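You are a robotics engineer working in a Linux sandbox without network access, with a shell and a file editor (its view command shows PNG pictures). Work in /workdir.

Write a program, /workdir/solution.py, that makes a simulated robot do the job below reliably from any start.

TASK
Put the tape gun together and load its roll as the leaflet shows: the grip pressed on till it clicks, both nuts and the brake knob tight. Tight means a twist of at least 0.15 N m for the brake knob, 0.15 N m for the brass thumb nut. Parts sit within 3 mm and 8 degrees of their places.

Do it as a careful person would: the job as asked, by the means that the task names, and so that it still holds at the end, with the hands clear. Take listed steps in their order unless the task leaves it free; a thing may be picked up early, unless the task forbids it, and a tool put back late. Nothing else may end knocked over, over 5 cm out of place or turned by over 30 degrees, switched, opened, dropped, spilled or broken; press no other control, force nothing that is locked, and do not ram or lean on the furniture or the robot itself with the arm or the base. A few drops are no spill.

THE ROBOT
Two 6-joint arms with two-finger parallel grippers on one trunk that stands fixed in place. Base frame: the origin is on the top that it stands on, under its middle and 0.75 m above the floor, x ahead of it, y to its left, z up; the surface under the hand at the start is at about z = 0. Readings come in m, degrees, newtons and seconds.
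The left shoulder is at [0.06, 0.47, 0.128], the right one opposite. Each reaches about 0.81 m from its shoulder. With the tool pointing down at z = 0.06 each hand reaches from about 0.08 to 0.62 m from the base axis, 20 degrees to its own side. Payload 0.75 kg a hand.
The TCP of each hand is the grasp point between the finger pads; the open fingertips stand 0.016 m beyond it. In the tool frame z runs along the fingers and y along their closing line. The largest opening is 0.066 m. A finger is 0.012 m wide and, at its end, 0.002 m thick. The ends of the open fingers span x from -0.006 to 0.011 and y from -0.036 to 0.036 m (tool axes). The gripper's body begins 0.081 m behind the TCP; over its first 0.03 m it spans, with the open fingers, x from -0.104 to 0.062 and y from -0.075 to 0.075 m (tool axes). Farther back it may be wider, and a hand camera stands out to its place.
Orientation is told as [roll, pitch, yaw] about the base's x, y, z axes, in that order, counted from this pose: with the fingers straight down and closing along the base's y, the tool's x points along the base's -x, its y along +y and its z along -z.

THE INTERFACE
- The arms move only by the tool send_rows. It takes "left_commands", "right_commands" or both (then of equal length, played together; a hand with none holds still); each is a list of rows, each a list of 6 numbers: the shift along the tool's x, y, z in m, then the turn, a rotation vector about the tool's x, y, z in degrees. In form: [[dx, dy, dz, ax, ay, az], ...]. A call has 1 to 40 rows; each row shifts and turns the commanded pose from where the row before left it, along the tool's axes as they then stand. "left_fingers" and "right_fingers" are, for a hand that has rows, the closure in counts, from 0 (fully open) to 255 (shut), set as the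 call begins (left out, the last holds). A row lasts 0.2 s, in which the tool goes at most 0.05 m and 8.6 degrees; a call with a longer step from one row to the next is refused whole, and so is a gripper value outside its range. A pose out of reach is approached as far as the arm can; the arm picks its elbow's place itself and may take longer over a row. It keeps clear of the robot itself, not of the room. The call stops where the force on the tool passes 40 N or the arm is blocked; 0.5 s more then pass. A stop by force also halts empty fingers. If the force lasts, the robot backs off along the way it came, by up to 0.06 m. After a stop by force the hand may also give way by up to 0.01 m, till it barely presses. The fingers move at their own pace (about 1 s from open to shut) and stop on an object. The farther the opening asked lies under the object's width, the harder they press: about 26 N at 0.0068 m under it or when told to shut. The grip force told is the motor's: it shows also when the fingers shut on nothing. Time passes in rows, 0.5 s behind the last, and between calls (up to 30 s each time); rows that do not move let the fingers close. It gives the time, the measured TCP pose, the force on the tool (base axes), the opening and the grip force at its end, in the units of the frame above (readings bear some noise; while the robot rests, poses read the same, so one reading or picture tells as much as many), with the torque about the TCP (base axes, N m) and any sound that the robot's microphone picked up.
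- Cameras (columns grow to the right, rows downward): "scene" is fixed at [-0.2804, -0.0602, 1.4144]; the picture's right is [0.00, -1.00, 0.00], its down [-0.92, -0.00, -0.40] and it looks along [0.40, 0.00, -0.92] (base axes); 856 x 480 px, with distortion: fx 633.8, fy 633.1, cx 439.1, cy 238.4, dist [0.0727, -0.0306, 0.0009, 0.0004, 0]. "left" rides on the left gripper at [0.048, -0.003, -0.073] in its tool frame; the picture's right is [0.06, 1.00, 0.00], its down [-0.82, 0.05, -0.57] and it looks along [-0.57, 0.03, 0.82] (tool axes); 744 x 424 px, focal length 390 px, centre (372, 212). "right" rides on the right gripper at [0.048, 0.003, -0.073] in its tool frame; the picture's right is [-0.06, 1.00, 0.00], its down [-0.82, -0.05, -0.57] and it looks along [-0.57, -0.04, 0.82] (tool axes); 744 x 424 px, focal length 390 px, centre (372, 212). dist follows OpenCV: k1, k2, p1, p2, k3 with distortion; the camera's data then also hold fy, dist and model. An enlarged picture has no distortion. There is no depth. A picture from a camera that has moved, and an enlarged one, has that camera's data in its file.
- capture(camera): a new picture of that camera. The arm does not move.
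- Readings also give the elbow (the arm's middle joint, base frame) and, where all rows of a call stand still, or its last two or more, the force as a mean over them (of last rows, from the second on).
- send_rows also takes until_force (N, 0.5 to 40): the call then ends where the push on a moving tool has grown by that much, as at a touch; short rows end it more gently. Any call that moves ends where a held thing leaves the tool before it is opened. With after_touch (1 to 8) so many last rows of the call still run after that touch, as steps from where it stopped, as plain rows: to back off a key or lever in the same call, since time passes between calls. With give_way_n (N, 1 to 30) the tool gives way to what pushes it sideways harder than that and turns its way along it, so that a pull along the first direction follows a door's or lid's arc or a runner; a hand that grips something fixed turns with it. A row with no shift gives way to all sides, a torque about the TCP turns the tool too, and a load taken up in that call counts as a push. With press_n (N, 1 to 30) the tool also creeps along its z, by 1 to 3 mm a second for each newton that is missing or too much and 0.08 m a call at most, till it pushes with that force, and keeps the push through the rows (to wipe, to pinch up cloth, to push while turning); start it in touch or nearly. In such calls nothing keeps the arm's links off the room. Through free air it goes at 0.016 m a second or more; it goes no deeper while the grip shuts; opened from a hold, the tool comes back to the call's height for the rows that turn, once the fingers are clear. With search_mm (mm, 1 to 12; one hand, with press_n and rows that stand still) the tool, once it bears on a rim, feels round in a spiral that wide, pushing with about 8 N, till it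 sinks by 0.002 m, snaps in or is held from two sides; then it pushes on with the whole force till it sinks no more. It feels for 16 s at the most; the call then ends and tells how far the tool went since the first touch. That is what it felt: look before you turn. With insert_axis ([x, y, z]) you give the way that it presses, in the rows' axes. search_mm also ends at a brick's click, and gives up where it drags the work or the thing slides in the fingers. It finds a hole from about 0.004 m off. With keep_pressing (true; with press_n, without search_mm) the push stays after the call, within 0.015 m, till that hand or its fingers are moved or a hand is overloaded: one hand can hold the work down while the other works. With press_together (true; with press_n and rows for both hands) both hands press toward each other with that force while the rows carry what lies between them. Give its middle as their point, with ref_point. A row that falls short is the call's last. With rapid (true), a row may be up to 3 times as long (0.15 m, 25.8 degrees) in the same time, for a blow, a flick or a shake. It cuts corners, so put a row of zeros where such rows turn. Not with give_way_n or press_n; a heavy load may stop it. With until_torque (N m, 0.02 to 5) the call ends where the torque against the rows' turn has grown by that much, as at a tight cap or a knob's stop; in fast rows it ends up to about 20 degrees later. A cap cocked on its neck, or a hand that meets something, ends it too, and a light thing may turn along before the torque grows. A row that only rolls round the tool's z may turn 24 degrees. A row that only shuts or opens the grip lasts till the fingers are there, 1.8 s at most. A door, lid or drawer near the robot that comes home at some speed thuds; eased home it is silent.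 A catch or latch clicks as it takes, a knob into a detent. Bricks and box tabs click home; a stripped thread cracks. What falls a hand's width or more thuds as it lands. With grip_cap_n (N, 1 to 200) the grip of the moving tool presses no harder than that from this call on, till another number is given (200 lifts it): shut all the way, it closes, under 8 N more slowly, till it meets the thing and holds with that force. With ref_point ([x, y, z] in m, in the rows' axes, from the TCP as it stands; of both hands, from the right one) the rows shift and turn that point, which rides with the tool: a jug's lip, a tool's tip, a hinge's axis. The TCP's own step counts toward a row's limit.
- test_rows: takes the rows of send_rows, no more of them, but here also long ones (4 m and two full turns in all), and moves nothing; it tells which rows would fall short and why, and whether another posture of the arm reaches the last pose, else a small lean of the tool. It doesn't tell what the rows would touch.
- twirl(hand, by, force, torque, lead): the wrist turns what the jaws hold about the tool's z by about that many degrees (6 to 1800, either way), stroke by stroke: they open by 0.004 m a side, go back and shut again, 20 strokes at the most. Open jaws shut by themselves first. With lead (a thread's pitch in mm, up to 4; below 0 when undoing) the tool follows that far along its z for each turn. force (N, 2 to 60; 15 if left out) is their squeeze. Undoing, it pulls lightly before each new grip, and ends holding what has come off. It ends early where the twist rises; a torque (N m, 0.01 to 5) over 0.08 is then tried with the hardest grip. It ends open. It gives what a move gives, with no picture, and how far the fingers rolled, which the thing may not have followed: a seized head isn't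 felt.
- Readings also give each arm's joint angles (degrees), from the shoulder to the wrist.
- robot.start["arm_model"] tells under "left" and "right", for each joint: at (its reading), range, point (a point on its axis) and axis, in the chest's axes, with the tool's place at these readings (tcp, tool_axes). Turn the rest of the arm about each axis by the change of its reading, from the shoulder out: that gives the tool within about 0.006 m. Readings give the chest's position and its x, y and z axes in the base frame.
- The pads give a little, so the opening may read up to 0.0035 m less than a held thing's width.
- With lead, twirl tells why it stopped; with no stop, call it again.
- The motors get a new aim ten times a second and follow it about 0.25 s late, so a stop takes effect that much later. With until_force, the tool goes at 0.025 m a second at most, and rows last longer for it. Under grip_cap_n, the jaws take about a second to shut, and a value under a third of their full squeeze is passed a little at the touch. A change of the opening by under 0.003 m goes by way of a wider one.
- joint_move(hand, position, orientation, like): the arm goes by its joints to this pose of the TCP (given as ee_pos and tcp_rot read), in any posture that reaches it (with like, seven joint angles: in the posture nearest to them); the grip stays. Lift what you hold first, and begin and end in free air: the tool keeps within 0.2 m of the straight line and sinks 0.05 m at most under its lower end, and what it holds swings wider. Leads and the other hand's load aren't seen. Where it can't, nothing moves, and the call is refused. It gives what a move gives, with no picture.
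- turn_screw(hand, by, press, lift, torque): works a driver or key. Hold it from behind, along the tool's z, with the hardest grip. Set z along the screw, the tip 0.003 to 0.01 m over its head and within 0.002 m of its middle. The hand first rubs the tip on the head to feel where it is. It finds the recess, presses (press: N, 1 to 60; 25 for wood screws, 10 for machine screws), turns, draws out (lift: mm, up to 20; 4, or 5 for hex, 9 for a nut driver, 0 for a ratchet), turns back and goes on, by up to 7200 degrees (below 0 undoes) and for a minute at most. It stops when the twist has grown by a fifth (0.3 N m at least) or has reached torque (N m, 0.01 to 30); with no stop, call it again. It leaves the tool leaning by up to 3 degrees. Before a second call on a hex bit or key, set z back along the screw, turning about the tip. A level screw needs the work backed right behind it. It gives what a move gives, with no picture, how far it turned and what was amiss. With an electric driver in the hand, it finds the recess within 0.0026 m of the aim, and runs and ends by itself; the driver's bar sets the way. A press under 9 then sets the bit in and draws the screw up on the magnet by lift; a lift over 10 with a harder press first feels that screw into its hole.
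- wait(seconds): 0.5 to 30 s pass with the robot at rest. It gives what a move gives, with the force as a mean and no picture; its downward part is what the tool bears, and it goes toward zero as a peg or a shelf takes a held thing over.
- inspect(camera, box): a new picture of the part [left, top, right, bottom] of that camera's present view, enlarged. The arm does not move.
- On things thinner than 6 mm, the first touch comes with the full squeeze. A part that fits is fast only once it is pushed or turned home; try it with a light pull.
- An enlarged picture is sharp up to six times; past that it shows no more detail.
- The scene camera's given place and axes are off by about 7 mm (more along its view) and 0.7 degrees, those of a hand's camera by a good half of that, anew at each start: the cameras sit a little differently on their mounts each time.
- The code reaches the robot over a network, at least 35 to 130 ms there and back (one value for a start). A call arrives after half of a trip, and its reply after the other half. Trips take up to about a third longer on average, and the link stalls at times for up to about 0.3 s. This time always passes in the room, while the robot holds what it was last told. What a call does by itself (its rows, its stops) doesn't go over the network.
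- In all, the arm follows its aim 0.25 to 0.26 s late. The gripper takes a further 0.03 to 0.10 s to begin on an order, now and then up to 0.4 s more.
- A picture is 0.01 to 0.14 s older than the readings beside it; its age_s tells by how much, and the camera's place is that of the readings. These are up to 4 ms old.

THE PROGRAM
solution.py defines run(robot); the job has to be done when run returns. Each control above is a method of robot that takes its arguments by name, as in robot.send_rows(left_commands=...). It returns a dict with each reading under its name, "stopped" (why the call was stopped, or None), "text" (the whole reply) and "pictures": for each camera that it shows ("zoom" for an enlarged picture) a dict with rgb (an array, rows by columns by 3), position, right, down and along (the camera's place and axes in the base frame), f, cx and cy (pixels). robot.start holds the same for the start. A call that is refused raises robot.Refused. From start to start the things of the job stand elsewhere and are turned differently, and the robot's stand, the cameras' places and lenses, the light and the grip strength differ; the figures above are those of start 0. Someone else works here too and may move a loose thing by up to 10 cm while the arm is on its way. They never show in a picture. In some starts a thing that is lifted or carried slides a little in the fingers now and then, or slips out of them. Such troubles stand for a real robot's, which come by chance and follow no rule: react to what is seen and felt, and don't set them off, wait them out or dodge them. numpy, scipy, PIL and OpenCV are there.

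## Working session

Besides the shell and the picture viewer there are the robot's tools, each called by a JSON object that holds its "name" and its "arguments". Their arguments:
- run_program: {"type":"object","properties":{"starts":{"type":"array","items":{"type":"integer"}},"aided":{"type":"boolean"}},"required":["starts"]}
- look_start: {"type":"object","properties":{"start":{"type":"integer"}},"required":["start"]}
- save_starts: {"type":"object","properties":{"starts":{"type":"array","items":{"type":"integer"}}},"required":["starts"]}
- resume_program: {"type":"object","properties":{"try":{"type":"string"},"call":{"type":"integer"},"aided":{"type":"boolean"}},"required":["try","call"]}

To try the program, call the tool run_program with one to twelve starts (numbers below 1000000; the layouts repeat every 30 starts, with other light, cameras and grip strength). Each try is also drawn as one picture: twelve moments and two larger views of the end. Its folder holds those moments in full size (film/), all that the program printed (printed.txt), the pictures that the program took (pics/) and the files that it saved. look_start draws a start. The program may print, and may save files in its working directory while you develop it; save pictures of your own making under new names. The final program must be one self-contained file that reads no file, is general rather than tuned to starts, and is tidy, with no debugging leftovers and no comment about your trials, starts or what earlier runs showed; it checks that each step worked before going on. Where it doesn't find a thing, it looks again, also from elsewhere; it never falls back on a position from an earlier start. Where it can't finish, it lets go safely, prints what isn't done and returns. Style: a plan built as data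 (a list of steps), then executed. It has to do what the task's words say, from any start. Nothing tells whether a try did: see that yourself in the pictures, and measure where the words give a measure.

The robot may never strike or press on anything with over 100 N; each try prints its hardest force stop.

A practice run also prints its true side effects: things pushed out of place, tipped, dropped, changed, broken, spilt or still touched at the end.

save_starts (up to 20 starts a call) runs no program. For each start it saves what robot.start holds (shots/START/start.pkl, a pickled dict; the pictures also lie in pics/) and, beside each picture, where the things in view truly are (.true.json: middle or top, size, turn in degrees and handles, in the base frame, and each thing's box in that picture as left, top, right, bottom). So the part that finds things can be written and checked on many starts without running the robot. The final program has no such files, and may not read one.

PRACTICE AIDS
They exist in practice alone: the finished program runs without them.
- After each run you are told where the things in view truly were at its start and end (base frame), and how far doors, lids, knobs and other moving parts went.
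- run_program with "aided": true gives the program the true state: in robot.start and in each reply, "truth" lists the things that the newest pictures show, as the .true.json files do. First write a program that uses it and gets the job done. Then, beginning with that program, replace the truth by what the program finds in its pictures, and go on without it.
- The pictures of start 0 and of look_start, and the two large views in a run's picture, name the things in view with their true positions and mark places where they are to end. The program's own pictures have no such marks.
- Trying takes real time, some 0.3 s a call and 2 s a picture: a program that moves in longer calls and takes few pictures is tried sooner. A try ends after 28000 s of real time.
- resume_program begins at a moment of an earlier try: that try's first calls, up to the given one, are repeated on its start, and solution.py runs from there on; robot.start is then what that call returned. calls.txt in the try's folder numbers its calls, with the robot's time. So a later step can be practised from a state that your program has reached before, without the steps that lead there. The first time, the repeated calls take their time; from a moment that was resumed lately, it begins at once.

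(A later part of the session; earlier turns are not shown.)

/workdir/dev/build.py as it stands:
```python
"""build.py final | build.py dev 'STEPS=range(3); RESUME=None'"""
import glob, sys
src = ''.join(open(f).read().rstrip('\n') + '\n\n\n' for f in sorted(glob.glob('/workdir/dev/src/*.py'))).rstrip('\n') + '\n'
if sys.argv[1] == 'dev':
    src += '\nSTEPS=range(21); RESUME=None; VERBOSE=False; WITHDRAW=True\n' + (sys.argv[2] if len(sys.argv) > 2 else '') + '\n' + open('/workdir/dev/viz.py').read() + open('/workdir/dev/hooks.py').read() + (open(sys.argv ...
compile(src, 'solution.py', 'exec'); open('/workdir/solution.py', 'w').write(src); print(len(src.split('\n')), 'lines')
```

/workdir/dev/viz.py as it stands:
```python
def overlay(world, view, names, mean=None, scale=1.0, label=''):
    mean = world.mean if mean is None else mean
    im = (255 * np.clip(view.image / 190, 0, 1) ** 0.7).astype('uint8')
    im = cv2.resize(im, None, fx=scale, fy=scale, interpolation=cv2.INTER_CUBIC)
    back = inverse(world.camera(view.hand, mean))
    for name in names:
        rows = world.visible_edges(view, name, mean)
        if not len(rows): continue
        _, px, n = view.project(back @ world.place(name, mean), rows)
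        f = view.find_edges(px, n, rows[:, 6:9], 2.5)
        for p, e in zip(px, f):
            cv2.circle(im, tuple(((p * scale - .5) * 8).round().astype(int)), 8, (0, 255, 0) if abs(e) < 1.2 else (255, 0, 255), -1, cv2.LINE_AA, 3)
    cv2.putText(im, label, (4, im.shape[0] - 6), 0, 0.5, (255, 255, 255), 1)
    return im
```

```bash
cd /workdir && sed -n 1,400p dev/src/e_job.py
```

```text
# ------------------------------------------------------------------ parts

@dataclass
class Part:
    """A part's seat on the frame, the heights at which it meets an edge of its post, and its thread's pitch (mm)."""
    seat: tuple
    edges: tuple
    pitch: float = 0
    clicks: bool = False

    def drop(self, edge=0):
        """How far it goes down from an edge."""
        return (self.edges[edge] - self.seat[2]) * MM


@dataclass
class Hold:
    """How a shape is gripped (mm, degrees): its width there, the fingertips' height above its bottom, the
    hand's turn from the shape's, the spot gripped and how far along the tool's x that spot lies."""
    width: float
    tips: float
    yaw: float = 0
    spot: tuple = (0, 0)
    along: float = TIP_X / MM

    def grasps(self, leaning=False):
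        """The poses that the tool may have in the shape's frame."""
        turns = [about_y(PICK_LEAN)] if leaning else [about_z(self.yaw * DEG), about_z(self.yaw * DEG + np.pi)]
        return [shift(*np.multiply([*self.spot, self.tips], MM)) @ turn @ shift(self.along * MM, 0, TIP_Z) @ DOWN
                for turn in turns]


PARTS = {
    "grip": Part((135.5, 5, HANDLE_TOP), (PEG_TOP,), clicks=True),
    "guide roller": Part((*INNER_POST, PLATE_TOP), (STUD_TOP, SHOULDER_TOP)),
    "press roller": Part((*MIDDLE_POST, PLATE_TOP), (PIN_TOP, SHOULDER_TOP)),
    "wiper": Part((-5, -113, PLATE_TOP), (STUD_TOP, SHOULDER_TOP)),
    "side bar": Part((*MIDDLE_POST, SHOULDER_TOP), (STUD_TOP,)),
    "first nut": Part((*INNER_POST, SHOULDER_TOP + 6), (STUD_TOP,), pitch=1),
    "second nut": Part((*CORNER_POST, SHOULDER_TOP + 6), (STUD_TOP,), pitch=1),
    "washer": Part((0, 0, PLATE_TOP), (AXLE_TOP,)),
    "hub": Part((0, 0, 7.8), (AXLE_TOP,)),
    "roll": Part((0, 0, 10.8), (AXLE_TOP,)),
    "disc": Part((0, 0, 60.8), (AXLE_TOP,)),
    "spring": Part((0, 0, SPRING_SEAT), (AXLE_TOP,)),
    "knob": Part((0, 0, 83), (AXLE_TOP,), pitch=1.25),
}
HOLDS = {
    "grip": Hold(34, 3.5, along=-19),
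    "guide roller": Hold(18, 32),
    "press roller": Hold(32, 32),
    "wiper": Hold(16.5, 32, yaw=90),
    "side bar": Hold(24.3, 1, yaw=34.6),
    "nut": Hold(24, 1.2, along=0),
    "washer": Hold(40, 0.3),
    "hub": Hold(22, 43.5),
    "roll": Hold(17, 33, spot=(0, 46.5)),
    "disc": Hold(24, 4.5),
    "spring": Hold(14, 3),
    "knob": Hold(32, 3, yaw=90, along=0),
    "nut upside down": Hold(24, 3.3, spot=(-1.5, 0)),
    "nut on its side": Hold(24, 8.5, spot=(-2, 0)),
    "knob upside down": Hold(33, 3.5, spot=(-2, 0)),
    "knob on its side": Hold(34.5, 12, spot=(-2.5, 0)),
    "spring on its side": Hold(14, 3.5),
    "guide roller on its side": Hold(18, 5.5, spot=(16, 0)),
    "press roller on its side": Hold(32, 11, spot=(16, 0)),
}

# A fallen part is taken with the hand leaning one way and set down with it leaning the other way.
PICK_LEAN, TURN_OVER = 32 * DEG, -78 * DEG
LEANING_RISE = 0.13
TRUNK = np.vstack([np.c_[circle(0.06), np.full(48, z)] for z in np.arange(0.02, 0.3, 0.04)])

# The fingertips on the grip: in its middle to press it on, and at its end, leaning out of the
# other hand's way, to hold the frame down.
FINGERTIPS = shift(z=TIP_Z) @ DOWN @ shift(x=-TIP_X)
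GRIP_MIDDLE = shift(0.1355, 0.005, 0.032) @ FINGERTIPS
GRIP_END = shift(0.17, 0.005, 0.034) @ about_y(32 * DEG) @ FINGERTIPS
CLOSE_VIEWS = (0.18, -10, 15), (0.2, -55, 10), (0.22, 25, 25)
SEARCH_SPOTS = [(x, y) for y in (-0.36, -0.22, -0.07, 0.07, 0.22, 0.36) for x in (0.2, 0.34)] + [(0.04, -0.24), (0.04, 0.24)]
VANTAGES = np.array([(0, 0), (25, 0), (50, 0), (75, 0), (100, 0), (0, 50), (0, -50), (0, 90), (0, -90)]) * MM
NUDGES = np.array([(0, 0), (0, 0), (1, 0), (-0.5, 0.9), (-0.5, -0.9), (-1.3, 0), (0.7, 1.2), (0.7, -1.2)]) * MM
TIGHT = 0.15           # N m
HOLD_DOWN = 18         # N
STROKE_END = 150 * DEG
TURNING_TIPS = 3.3 * MM


def nearer_hand(y):
    return "left" if y > 0 else "right"


def symmetries(name):
    return np.arange(0, 359 * DEG, shape_of(name).period or 15 * DEG)


def seats(name):
    """The part's possible poses on the frame."""
    return [shift(*np.multiply(PARTS[name].seat, MM)) @ about_z(turn) for turn in symmetries(name)]


def doubt(name, across, up, tilt, turn):
    """Standard deviations of a part's pose; the turn of a round part is never in question."""
    return sigmas(across, up, tilt, turn if shape_of(name).period else 0)


def hold_of(name):
    return HOLDS[kind_of(name)]


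def above_tips(name):
    """How far the part stands up between the fingers that hold it."""
    return shape_of(name).height - hold_of(name).tips * MM


def finger_points(opening):
    """Points on both fingers, in the tool's frame."""
    return np.array([(x, side * (opening / 2 / MM + y), 16 - up) for side in (-1, 1) for up in range(0, 61, 6)
                     for x in np.linspace(-1.7 - 0.354 * up, 8.4 + 0.2 * up, 4)
                     for y in (0.098 * up, 1.7 + 0.44 * up)]) * MM


# -------------------------------------------------------------------- job

class Job:
    def __init__(self, robot):
        self.world, self.arms, self.sounds = World(), {}, []
        for hand in HANDS:
            self.arms[hand] = Arm(robot, self.world, hand, self.arms, self.sounds)
        self.staying = set()      # hands that are parked or hold the frame
        self.disturbed = set()    # kinds of parts that may have fallen over
        self.last_seen, self.origin, self.failed_grips = {}, {}, []

    # ---- getting about

    def held_by(self, hand):
        return [name for name in self.world.things if self.world.parent(name) == hand]

    def outline(self, name):
        return moved(self.world.place(name), shape_of(name).points)

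    def obstacles(self, but=None):
        """Points on all things that no hand holds."""
        return np.vstack([np.zeros((0, 3))] + [self.outline(name) for name in self.world.things
                                               if name != but and self.world.parent(name) not in HANDS])

    def floor(self, hand, goal, start=None):
        """The least height of the tool at which it and its load pass over what stands on the way."""
        tool = self.arms[hand].tool()
        start = (tool if start is None else start)[:2, 3]
        own = np.vstack([moved(tool, finger_points(FULL_OPENING)), *map(self.outline, self.held_by(hand))]) - tool[:3, 3]
        radius = 0.17 if max(lean(tool), lean(goal)) > 28 * DEG else np.hypot(*own.T[:2]).max() + 10 * MM
        way, points = goal[:2, 3] - start, self.obstacles()
        share = np.clip((points[:, :2] - start) @ way / (way @ way + 1e-9), 0, 1)
        apart = np.linalg.norm(points[:, :2] - start - share[:, None] * way, axis=1)
        return points[apart < radius, 2].max(initial=25 * MM) + 10 * MM - own[:, 2].min()

    def go(self, hand, goal, opening=None):
        self.park(OTHER[hand])
        self.staying.discard(hand)
        self.arms[hand].travel(goal, self.floor(hand, goal), opening)

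    def park(self, hand):
        if hand not in self.staying:
            goal = shift(0.22, 0.36 * SIDE[hand], 0.24) @ DOWN
            self.arms[hand].travel(goal, self.floor(hand, goal))
            self.staying.add(hand)

    def look_at(self, hand, point, away, yaw=0, pitch=20):
        """Takes a picture of a point from so far away, leaning toward the shoulder as far as the reach asks."""
        mount = self.world.mount(hand, self.world.mean)
        tool = about_z(yaw * DEG) @ about_y(pitch * DEG) @ DOWN
        tool = shift(*point - (tool @ mount @ shift(z=away))[:3, 3]) @ tool
        axis = np.cross((0, 0, 1), shoulder(hand) - point)
        for slant in np.arange(0, 45, 4) * DEG:
            goal = turned_about(point, slant * axis / np.linalg.norm(axis)) @ tool
            goal = at_height(goal, max(goal[2, 3], self.floor(hand, goal, goal) + SAG))
            if within_reach(hand, goal, elbow=42) and (goal[0, 3] > 0.12 or abs(goal[1, 3]) > 0.16):
                self.go(hand, goal, FULL_OPENING)
                return self.arms[hand].view()
        return None

    def views(self, hand, point, viewpoints):
        """Pictures of a point, one after the other, from those viewpoints that the arm reaches."""
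        return filter(None, (self.look_at(hand, point, *viewpoint) for viewpoint in viewpoints))

    # ---- finding things

    def assembly(self):
        return ["frame"] + [name for name in self.world.things if self.world.parent(name) == "frame"]

    def frame_middle(self):
        return (self.world.place("frame") @ shift(0.05, -0.05))[:3, 3]

    def calibrate(self, hand):
        """Learns the arm's and its camera's errors from the fingers and from views of the frame."""
        world, seen, fingers = self.world, 0, False
        for viewpoint in ((0.33, 0, 15), (0.27, 25, 0), (0.24, -25, 25), (0.25, -70, 10), (0.2, -30, 0),
                          (0.2, 15, 15), (0.3, -45, 20), (0.3, 10, 10), (0.24, -10, 5)):
            known = "frame" in world.things
            middle = self.frame_middle() if known else np.array([0.28, 0, 0])
            view = self.look_at(hand, middle, *viewpoint)
            if view is None:
                continue
            fingers |= bool(world.track(view, [hand], reach=6 if fingers else 30, share=0.85))
            if known:
                seen += bool(world.find(view, ["frame"], "frame", 0.06, 10 * DEG))
            else:
                seen += bool(world.discover(view, ["frame"], shift(*middle), 0.18))
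            if seen >= 6 and fingers:
                break
        if seen < 4 or not fingers:
            raise Trouble(f"the {hand} camera does not find the frame")

    def survey(self, hand):
        """Looks over this hand's side of the bench for the parts."""
        middle = np.array([0.28, 0.26 * SIDE[hand], 0.008])
        self.scan(self.look_at(hand, middle, 0.33, 0, 25), shift(*middle), 0.17)

    def scan(self, view, around, span, sought=None):
        """Forgets the loose parts that a picture fails to show, and looks in it for all that are missing."""
        world = self.world
        for name in [name for name in world.things if name != "frame" and world.parent(name) is None]:
            if distance(world.place(name), around) < span:
                fit = world.fit(view, [name], 8)
                if fit.visible[name] > 25 and not fit.shows(name, 0.5):
                    self.forget(name)
        for name in PARTS:
            if not self.guise(name) and (name == sought or kind_of(name) not in self.disturbed):
                world.discover(view, self.likely_guises(name), around, span)

    def likely_guises(self, name):
        return guises(name) if kind_of(name) in self.disturbed else [name]

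    def guise(self, name):
        """The name under which a part is known, if it is."""
        return next((guise for guise in guises(name) if guise in self.world.things), None)

    def forget(self, name):
        self.last_seen[part_of(name)] = self.world.place(name)
        del self.world.things[name]

    def lose(self, name, why):
        """Forgets where a part is, so that it will be searched for, and returns the trouble."""
        self.forget(name)
        return Trouble(f"the {part_of(name)} {why}")

    def search(self, name):
        """Looks for a part on its post, round where it was last seen, then all over the bench."""
        last, spots = self.last_seen.get(name), SEARCH_SPOTS
        if last is not None:
            if distance(last, self.world.place("frame") @ seats(name)[0]) < 0.03 and self.search_post(name):
                return
            spots = [last[:2, 3]] + sorted(spots, key=lambda spot: np.linalg.norm(spot - last[:2, 3]))
        for away, yaw in ((0.27, 0), (0.22, -50)):
            for x, y in spots:
                view = self.look_at(nearer_hand(y), np.array([x, y, BOARD_TOP]), away, yaw, 25)
                if view:
                    self.scan(view, shift(x, y, BOARD_TOP), 0.14, name)
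                if self.guise(name) and self.identify(name):
                    return
        self.disturbed.add(kind_of(name))
        raise Trouble(f"the {name} is nowhere to be seen")

    def identify(self, name):
        """Looks at a part from close by till two pictures agree on how it lies; else forgets it.
        That shows best at a slant, but for the spring from straight above."""
        world, verdicts, pitch = self.world, [], 33 if name == "spring" else -5
        spot = world.place(self.guise(name))[:3, 3]
        for view in self.views(nearer_hand(spot[1]), spot, [(0.17, yaw, pitch) for yaw in (0, -50, 40, -95, -25)]):
            verdicts.append(world.discover(view, self.likely_guises(name), levelled(world.place(self.guise(name))), 0.02))
            if verdicts[-1] and verdicts[-1] in verdicts[:-1]:
                return True
            if verdicts == [None] * 3:
                break
        del world.things[self.guise(name)]
        return False

    def search_post(self, name):
        """Looks from several sides whether a part is anywhere along its post."""
        world, seat, shape = self.world, seats(name)[0], shape_of(name)
        point = (world.place("frame") @ seat @ shift(z=shape.height / 2))[:3, 3]
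        for view in self.views("left", point, CLOSE_VIEWS):
            self.sight_frame(view)
            for height in np.arange(0, PARTS[name].drop(), 4 * MM):
                world.put(name, "frame", shift(z=height) @ seat, doubt(name, 0.6, 2, 1, 20 if PARTS[name].pitch else 2))
                back = inverse(world.camera("left")) @ world.place(name)
                if name == "spring":
                    if world.coiled(view):
                        return True
                elif view.painted(back, shape.paint, np.zeros((1, 3)))[0] and world.track(view, [name], share=0.7):
                    return True
            del world.things[name]
        return False

    def sight_frame(self, view, far=False):
        """Takes in the frame, which a touch may have shifted (or someone, a long way), and what is on it.
        Returns what shows."""
        world, outlined = self.world, [name for name in self.assembly() if name != "spring"]
        world.loosen("frame", sigmas(0.7, 0, 0, 0.4))
        shown = world.follow(view, outlined, sigmas(3.5, 0, 0, 2))
        if far and "frame" not in shown:
            world.loosen("frame", sigmas(40, 0, 0, 10))
            finds = (world.find(view, outlined, name, 0.12, 45 * DEG) for name in ("grip", "frame") if name in outlined)
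            shown = next(filter(None, finds), [])
        return shown + ["spring"] if shown and "spring" in self.assembly() and world.coiled(view) else shown

    def seek_frame(self, view):
        return self.sight_frame(view, far=True)

    def locate_frame(self):
        for hand in [hand for hand in HANDS if not self.held_by(hand)]:
            views = self.views(hand, self.frame_middle(), ((0.27, 0, 20), (0.33, -35, 15), (0.33, 20, 10)))
            if any(map(self.seek_frame, views)):
                return
        raise Trouble("the frame is nowhere to be seen")

    def in_place(self, name, screwed_down):
        """Whether the part, as last seen, sits on its seat or, not yet screwed down, on its thread."""
        part, local = PARTS[name], self.world.local(name)
        off = local[:3, 3] - np.multiply(part.seat, MM)
        highest = part.drop() if part.pitch and not screwed_down else 2.5 * MM
        return np.linalg.norm(off[:2]) < 2.5 * MM and -3 * MM < off[2] < highest and lean(local) < 5 * DEG

    def check(self, hand, name, screwed_down=False):
        """Sees that a mounted part is in place, if need be from several sides."""
        point = (self.world.place(name) @ shift(z=shape_of(name).height / 2))[:3, 3]
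        seen = False
        for shown in chain([self.sight_frame(self.arms[hand].view())],
                           map(self.seek_frame, self.views(hand, point, CLOSE_VIEWS))):
            seen |= name in shown
            if name in shown and self.in_place(name, screwed_down):
                return
        raise Trouble(f"the {name} is off its seat") if seen else self.lose(name, "does not show on the frame")

    # ---- choosing a grip

    def possible(self, hand, tool, name, rise):
        """Whether the arm reaches this pose and so far above it, and a leaning gripper's body has room there."""
        if lean(tool) > 20 * DEG:
            x, y, z = moved(inverse(tool), np.vstack([TRUNK, self.obstacles(name)])).T
            if ((x > -0.112) & (x < 0.07) & (np.abs(y) < 0.083) & (z < -0.073)).any():
                return False
            rise = LEANING_RISE
        return within_reach(hand, tool) and within_reach(hand, shift(z=rise) @ tool)

    def awkwardness(self, hand, tool, name, opening, rise):
        """The cost of a pose of the tool: infinite if impossible, high near other things or facing the window."""
        if not self.possible(hand, tool, name, rise):
            return np.inf
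        points, gap = moved(tool, finger_points(opening)), 1.0
        for other in self.world.things:
            if other != name and self.world.parent(other) not in HANDS:
                local = moved(inverse(self.world.place(other)), points)
                for planes in shape_of(other).solids:
                    beside = planes[np.abs(planes[:, 2]) < 0.5]
                    under = local[local[:, 2] < -planes[planes[:, 2].argmax(), 3] - 0.5 * MM]
                    gap = (under @ beside[:, :3].T + beside[:, 3]).max(1).min(initial=gap)
        body = moved(tool, np.array([(x, y, -0.081) for x in (-0.104, 0.062) for y in (-0.075, 0.075)]))
        near_leaflet = (body[:, 0] - 0.5 * body[:, 2]).max() - 0.40
        yaw = heading(tool) / DEG
        failures = sum(distance(tool, failed) < 0.015 and abs(wrapped(yaw - heading(failed) / DEG, 180)) < 40
                       for failed in self.failed_grips)
        return (abs(wrapped(yaw + 10, 360)) + 3 * max(0, 60 - abs(wrapped(yaw - 95, 360))) + 300 * failures
                + 60 * max(0, 8 - gap / MM) + 10 * max(0, near_leaflet / MM))

    def best_end(self, hand, name, grasp, ends, rise):
        """The cheapest of these poses for a part held so: its cost and its index."""
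        opening = (hold_of(name).width + 10) * MM
        costs = [self.awkwardness(hand, end @ grasp, name, opening, rise) for end in ends]
        return min(zip(costs, range(len(costs))), default=(np.inf, 0))

    def best_grip(self, name, ends, rise, leaning=False):
        """The cheapest way to take the part to one of these poses: cost, hand, the part's turn and the grasp."""
        starts = [levelled(self.world.place(name)) @ about_z(turn) for turn in symmetries(name)]
        options = []
        for hand in HANDS:
            for grasp in hold_of(name).grasps(leaning):
                cost, start = self.best_end(hand, name, grasp, starts, 0.04)
                options.append((cost + self.best_end(hand, name, grasp, ends, rise)[0],
                                hand, symmetries(name)[start], grasp))
        return min(options, key=lambda option: option[0])

    def turning_places(self, name):
        """Free poses between the boards and the robot at which a hand can lean either way."""
        others = self.obstacles(name)[:, :2]
        places = [upright((x, y * SIDE[hand], 0), yaw * DEG) for hand in HANDS for x in (0.08, 0.05) for y in (0.2, 0.24, 0.16)
                  for yaw in range(-180, 180, 15) if np.linalg.norm(others - (x, y * SIDE[hand]), axis=1).min() > 0.05]
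        return [place for place in places
                if all(self.possible(nearer_hand(place[1, 3]), place @ about_y(angle) @ FINGERTIPS, name, 0)
                       for angle in (PICK_LEAN, PICK_LEAN + TURN_OVER))]

    def spare_places(self, name):
        """Free poses on the bench, by the frame, that both hands reach; for a large part, where it came from."""
        if name != part_of(name):
            return self.turning_places(name)
        others = self.obstacles(name)[:, :2]

        def room(spot):
```

```bash
cd /workdir && sed -n 400,770p dev/src/e_job.py
```

```text
        def room(spot):
            reached = all(within_reach(hand, shift(*spot, 0.1) @ DOWN) for hand in HANDS)
            return reached * min(np.linalg.norm(others - spot, axis=1).min(), 0.07) - 0.1 * abs(spot[1])

        spots = [(x, y) for x in np.arange(0.17, 0.4, 0.01) for y in np.arange(-0.07, 0.075, 0.01)]
        spot = max(spots, key=room)
        place = upright((*spot, 0), heading(self.world.place("frame")))
        if room(spot) < shape_of(name).radius + 5 * MM:
            place = self.origin.get(name, place)
        return [place @ about_z(turn) for turn in symmetries(name)]

    # ---- handling

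    def pick(self, name, hand, turn, grasp):
        world, arm, hold = self.world, self.arms[hand], hold_of(name)
        opening, clear = min((hold.width + 12) * MM, FULL_OPENING), above_tips(name)
        world.put(name, None, world.place(name) @ about_z(turn), resting(name))

        def goal(rise=0.0):
            return shift(z=rise) @ levelled(world.place(name)) @ grasp

        def require(condition, why="is not where it was"):
            if not condition:
                self.failed_grips.append(goal())
                raise self.lose(name, why)

        self.go(hand, goal(clear + 0.04), FULL_OPENING)
        require(world.discover(arm.view(), [name], levelled(world.place(name)), 0.02, 15 * DEG))
        arm.approach(goal(clear + 0.012))
        require(name in world.track(arm.view(), [name, hand]))
        self.disturbed.add(kind_of(name))
        arm.set_fingers(opening)
        arm.approach(goal(clear + 0.006))
        arm.sink(goal(), 5 * MM, 8 * MM)
        require(world.track(arm.view(), [name]))
        arm.settle(goal(), across=0.8 * MM, up=1.2 * MM)
        if arm.miss(goal())[0][2] > -3 * MM:
            arm.set_fingers(0)
        require(self.grips(hand, name), "was missed by the fingers")
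        self.origin.setdefault(name, levelled(world.place(name)))
        local = inverse(arm.tool()) @ world.place(name)
        local = shift(y=-moved(local, np.array([*hold.spot, hold.tips]) * MM)[1]) @ local
        world.put(name, hand, local, doubt(name, 0.8, 0.8, 1.2, 2))
        arm.lift(0.025)
        self.sight_load(hand, name)

    def grips(self, hand, name):
        return abs(self.arms[hand].opening / MM + 1.5 - hold_of(name).width) < 3.5

    def sight_load(self, hand, name):
        """Looks how the part lies in the fingers, and returns the picture. Coils blend with what shows
        behind them, so after the first look a spring is watched only for sliding down."""
        world, view, held = self.world, self.arms[hand].view(), self.grips(hand, name)
        if held and part_of(name) == "spring":
            world.follow(view, [name], doubt(name, 0, 3, 0, 0))
            world.put(name, hand, world.local(name), doubt(name, 0, 0.5, 0, 0))
            return view
        world.loosen(name, doubt(name, 0.3, 0.3, 0.5, 0.3))
        if not (held and world.follow(view, [name], doubt(name, 2, 3.5, 4, 3))):
            raise Trouble(f"the {part_of(name)} has slipped in the fingers")
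        return view

    def release(self, hand, name):
        arm = self.arms[hand]
        arm.play([shift(z=max(0, arm.push() - 5 * MM)) @ arm.aim])
        arm.set_fingers(arm.opening + 10 * MM)
        arm.lift(max(above_tips(name) + 0.02, self.floor(hand, arm.tool()) - arm.tool()[2, 3]), stride=0.02)
        arm.set_fingers(FULL_OPENING)

    def set_down(self, hand, name, ends):
        """Stands the held part on the bench."""
        arm, grasp = self.arms[hand], inverse(self.world.local(name))
        goal = ends[self.best_end(hand, name, grasp, ends, 0.02)[1]] @ grasp
        self.go(hand, shift(z=0.025) @ goal)
        arm.approach(shift(z=0.012) @ goal)
        arm.sink(goal, -2 * MM, 4 * MM)
        self.world.put(name, None, at_height(levelled(self.world.place(name)), ends[0][2, 3]), doubt(name, 1, 1.5, 1, 1))
        self.release(hand, name)

    def fetch(self, name, ends, rise, leaning=False):
        """Gets the part into a hand that can take it to one of the ends, if need be by way of a spare place."""
        cost, *way = self.best_grip(name, ends, rise, leaning)
        if cost == np.inf:
            spare = self.spare_places(name)
            cost, *way = self.best_grip(name, spare, 0.02)
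            if cost < np.inf:
                self.pick(name, *way)
                self.set_down(way[0], name, spare)
                cost, *way = self.best_grip(name, ends, rise, leaning)
        if cost == np.inf:
            raise Trouble(f"no hand can take the {part_of(name)} from where it lies")
        self.pick(name, *way)
        return way[0]

    def turn_over(self, name):
        """Gives a fallen part a quarter turn toward standing upright."""
        turned = about_y(TURN_OVER) @ shift(z=-shape_of(name).height / 2)
        turned = shift(z=-moved(turned, shape_of(name).points)[:, 2].min()) @ turned
        ends = [place @ turned for place in self.turning_places(name)]
        self.set_down(self.fetch(name, ends, 0, leaning=True), name, ends)
        self.forget(name)

    def retrieve(self, name):
        """Finds a part that has been lost from sight, and stands it up if it has fallen over."""
        for _ in range(4):
            if not self.guise(name):
                self.search(name)
            if self.guise(name) == name:
                return
            self.turn_over(self.guise(name))
        raise Trouble(f"the {name} does not stand up")

    # ---- putting a part on

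    def vantages(self, hand, goal):
        """Poses near the goal, first those from which most of the frame shows past the fingers and their load."""
        world, arm, options = self.world, self.arms[hand], []
        for offset in VANTAGES:
            tool = goal @ shift(*offset)
            if offset.any():
                tool = at_height(tool, max(tool[2, 3], self.floor(hand, tool, goal) + 0.01))
            if within_reach(hand, tool, elbow=25) or not offset.any():
                world.read_tool[hand] = world.reading_for(hand, tool)
                edges = sum(world.visible_edges(arm.last_view, name, world.mean)[:, 9].sum() / (1 + (name == "grip"))
                            for name in self.assembly())
                world.read_tool[hand] = arm.read
                options.append((min(edges, 90) - 100 * (edges < 25) - offset[0] * 300 - abs(offset[1]) * 700, tool))
        return [tool for _, tool in sorted(options, key=lambda option: -option[0])]

    def carried(self, name, seat, rise=0.0):
        """The tool's pose with its load so far above this seat."""
        return shift(z=rise) @ self.world.place("frame") @ seat @ inverse(self.world.local(name))

    def bring_over(self, hand, name, seat):
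        """Takes the held part to just above its post."""
        arm, drop = self.arms[hand], PARTS[name].drop()
        for vantage in self.vantages(hand, self.carried(name, seat, drop + 0.03))[:3]:
            self.go(hand, vantage)
            if self.sight_frame(self.sight_load(hand, name)):
                break
        else:
            raise Trouble("the frame is not where it was")
        above = self.carried(name, seat, drop + 0.025)
        if distance(arm.tool(), above) > 0.012:
            arm.approach(at_height(above, max(arm.tool()[2, 3], above[2, 3])))
        arm.approach(self.carried(name, seat, drop + 0.012))

    def ease_past(self, hand, name, seat, edge):
        """Lowers the held part past an edge so high above its seat; if it lands on it, tries close by."""
        arm, past = self.arms[hand], edge - (2 * MM if PARTS[name].pitch else min(5 * MM, edge / 2))
        for nudge in NUDGES:
            self.sight_frame(self.sight_load(hand, name))
            spot = shift(*nudge) @ seat
            if arm.miss(self.carried(name, spot, edge + 0.005))[0][2] < -2 * MM:
                arm.approach(self.carried(name, spot, edge + 0.005))
            arm.settle(self.carried(name, spot, edge + 0.004), across=0.5 * MM, up=2.2 * MM)
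            hover = arm.aim
            if arm.sink(self.carried(name, spot), past, 3 * MM) <= past + 0.7 * MM:
                return spot
            arm.play([shift(z=0.009) @ hover])
        raise Trouble(f"the {name} does not go onto its post")

    def lower(self, hand, name, seat):
        """Takes the part down its post, shaking it loose if it sticks. Returns its height above the seat."""
        arm, part = self.arms[hand], PARTS[name]
        for edge in range(len(part.edges)):
            spot = self.ease_past(hand, name, seat, part.drop(edge))
        goal = self.carried(name, spot)
        height = arm.sink(goal, 0.5 * MM, 2 * MM if part.pitch else 10 * MM)
        for _ in range(3):
            if height > 2.5 * MM and not (part.pitch or part.clicks):
                arm.shake(arm.steered(goal, max(0, arm.push())))
                height = arm.sink(goal, 0.5 * MM, 6 * MM)
        return height

    def latched(self):
        return [sound for sound in self.sounds if sound in ("snap", "click", "pop")][-1:] not in ([], ["pop"])

    def touch_grip(self, spot):
        """Sets the right hand's fingertips on the grip."""
        arm = self.arms["right"]
        self.go("right", shift(z=0.04) @ self.world.place("frame") @ spot, FULL_OPENING)
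        if "grip" not in self.sight_frame(arm.view()):
            raise Trouble("the grip does not show on the handle")
        top = self.world.place("frame") @ spot
        arm.set_fingers(10 * MM)
        arm.approach(shift(z=0.012) @ top)
        if abs(arm.sink(top, -6 * MM, 3 * MM)) > 5.5 * MM:
            raise Trouble("the fingers do not meet the grip")

    def press_grip(self):
        """Presses on the grip, unless it has clicked and not come loose since."""
        if self.latched():
            return
        arm = self.arms["right"]
        self.touch_grip(GRIP_MIDDLE)
        for force in (15, 25):
            if not self.latched():
                arm.send([STILL] * 8, press_n=force)
        arm.lift(0.035)
        arm.set_fingers(FULL_OPENING)
        if not self.latched():
            raise Trouble("the grip does not click")

    def mount(self, name):
        """Takes a part to its seat and lets go; one with a thread is only started on it. Returns the hand."""
        world, part = self.world, PARTS[name]
        ends = [world.place("frame") @ seat for seat in seats(name)]
        hand = self.fetch(name, ends, part.drop() + 0.02)
        arm = self.arms[hand]
        seat = seats(name)[self.best_end(hand, name, inverse(world.local(name)), ends, part.drop() + 0.015)[1]]
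        self.bring_over(hand, name, seat)
        height, held = self.lower(hand, name, seat), world.local(name)
        turn = STROKE_END - arm.wrist() if part.pitch else 0
        world.put(name, "frame", shift(z=height if part.pitch else 0) @ seat @ about_z(-turn), doubt(name, 0.6, 2, 1, 3))
        if turn:
            arm.play([arm.aim @ held @ about_z(-angle) @ inverse(held) for angle in np.arange(0, turn, 7.5 * DEG)])
        self.release(hand, name)
        return hand

    def fit(self, name):
        self.retrieve(name)
        hand = "left" if name in self.assembly() and self.in_place(name, screwed_down=False) else self.mount(name)
        if PARTS[name].clicks and not self.latched():
            self.press_grip()
            hand = "right"
        self.check(hand, name)

    # ---- tightening

    def hold_frame(self):
        """The right hand holds the frame down on the bench, so that it cannot turn along."""
        self.touch_grip(GRIP_END)
        self.arms["right"].bear_down(HOLD_DOWN)
        self.staying.add("right")

    def over(self, name, yaw, rise=0.0):
        """The tool's pose for turning a part, or so far above it."""
        return upright(self.world.place(name)[:3, 3], yaw) @ shift(z=TURNING_TIPS + TIP_Z + rise) @ DOWN

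    def take_anew(self, name, wrist):
        """The left hand lets go of the part, turns to about this angle of the wrist and grips it again."""
        world, arm, hold, period = self.world, self.arms["left"], hold_of(name), shape_of(name).period
        arm.set_fingers((hold.width + 13) * MM)
        world.loosen(name, doubt(name, 0.1, 0.7, 0.2, 3))
        if name not in self.sight_frame(arm.view()):
            raise Trouble(f"the {name} is not where it was")
        if self.arms["right"].miss(world.place("frame") @ GRIP_END)[0][2] > 5 * MM:
            raise Trouble("the right hand has slipped off the grip")
        angle = wrist - arm.wrist()
        if period:
            angle += wrapped(heading(arm.tool()) - angle - heading(world.place(name)) - hold.yaw * DEG, period)
        arm.roll(angle)
        goal = self.over(name, heading(arm.tool()))
        arm.settle(goal, across=1.1 * MM, up=1.5 * MM, tries=6)
        arm.sink(goal, 2.2 * MM, 3 * MM)
        arm.relax()
        arm.set_fingers(0)
        if not self.grips("left", name):
            raise Trouble(f"the {name} was missed by the fingers")

    def turn(self, name, angle, **options):
        """Turns the gripped part down its thread; tells whether the whole turn was made."""
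        world = self.world
        loose = world.local(name)[2, 3] / MM - PARTS[name].seat[2] > 3
        turned = self.arms["left"].roll(angle, stride=(20 if loose else 8.5) * DEG, **options)
        parent, base = world.things[name]
        world.things[name] = parent, shift(z=-turned / (2 * np.pi) * PARTS[name].pitch * MM) @ base @ about_z(-turned)
        if turned != angle:
            self.arms["right"].bear_down(HOLD_DOWN)
        return turned == angle

    def snug_up(self, name, friction):
        """Turns in small steps till the twist is ample, or is enough and the fingers slip. Returns it."""
        self.take_anew(name, -40 * DEG)
        twists = [0.0]
        for _ in range(14):
            self.turn(name, 3 * DEG)
            twists.append(self.arms["left"].twist() - friction)
            most = np.mean(sorted(twists)[-2:])
            if most > 1.4 * TIGHT or most > max(1.2 * TIGHT, twists[-1] + 0.07):
                break
        return most

    def screw_down(self, name):
        """Turns a part stroke by stroke till it stops, then snugs it up with as many as three grips."""
        arm, free_twists, yaw = self.arms["left"], [0.05], heading(self.world.place("frame"))
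        for _ in range(round(PARTS[name].drop() / MM / PARTS[name].pitch * 1.3) + 4):
            self.take_anew(name, -135 * DEG)
            if abs(wrapped(heading(self.world.place("frame")) - yaw)) > 8 * DEG:
                raise Trouble("the frame turns along")
            if self.turn(name, STROKE_END - arm.wrist(), until_torque=0.8 * TIGHT):
                free_twists.append(arm.twist())
                continue
            twists = [self.snug_up(name, np.median(free_twists))]
            while len(twists) < 3 and 0.5 * TIGHT < max(twists) < 1.25 * TIGHT:
                twists.append(self.snug_up(name, np.median(free_twists)))
            if max(twists) > 1.1 * TIGHT:
                return
        raise Trouble(f"the {name} does not come tight")

    def tighten(self, name):
        """The left hand screws a part down while the right one keeps the frame from turning along."""
        arm = self.arms["left"]
        if name not in self.assembly():
            self.fit(name)
        self.hold_frame()
        self.go("left", self.over(name, -20 * DEG, 0.045), FULL_OPENING)
        if name not in self.sight_frame(arm.view()):
            raise self.lose(name, "does not show on its thread")
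        arm.set_fingers((hold_of(name).width + 13) * MM)
        arm.approach(self.over(name, -20 * DEG, above_tips(name) + 0.008))
        arm.sink(self.over(name, -20 * DEG), 4 * MM, 6 * MM)
        self.screw_down(name)
        self.raise_hands()
        self.world.loosen(name, doubt(name, 0.1, 1, 0.2, 10))
        self.check("left", name, screwed_down=True)

    # ---- winding up

    def raise_hands(self):
        """Opens and lifts each hand that carries nothing."""
        for hand in ("left", "right"):
            arm = self.arms[hand]
            arm.ease_off()
            for name in self.held_by(hand):
                if arm.opening < 3 * MM:
                    self.lose(name, "has slipped out")
            if not self.held_by(hand) and arm.read[2, 3] < 0.16:
                arm.set_fingers(arm.opening + 12 * MM)
                arm.lift(0.04)
                arm.set_fingers(FULL_OPENING)
                self.staying.discard(hand)

    def unload(self):
        for hand in HANDS:
            for name in self.held_by(hand):
                self.set_down(hand, name, self.spare_places(name))

    def recover(self):
        self.raise_hands()
        for arm in self.arms.values():
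            arm.aim_known = False
        if "frame" in self.world.things:
            self.locate_frame()
        self.unload()

    def inspect(self, hand):
        """Looks the finished tape gun over."""
        self.press_grip()
        shown = set()
        for view in self.views(hand, self.frame_middle() + (0, 0, 0.04), ((0.24, 0, 15), (0.24, -50, 10))):
            shown.update(self.sight_frame(view))
        wrong = [name for name in PARTS if name in shown and not self.in_place(name, screwed_down=True)]
        if wrong or "frame" not in shown:
            raise Trouble(f"not in place: {', '.join(wrong) or 'frame'}")

    def withdraw(self):
        self.raise_hands()
        self.unload()
        for hand in HANDS:
            self.park(hand)
```

```bash
cd /workdir && python3 dev/build.py dev
```

```text
1987 lines
```

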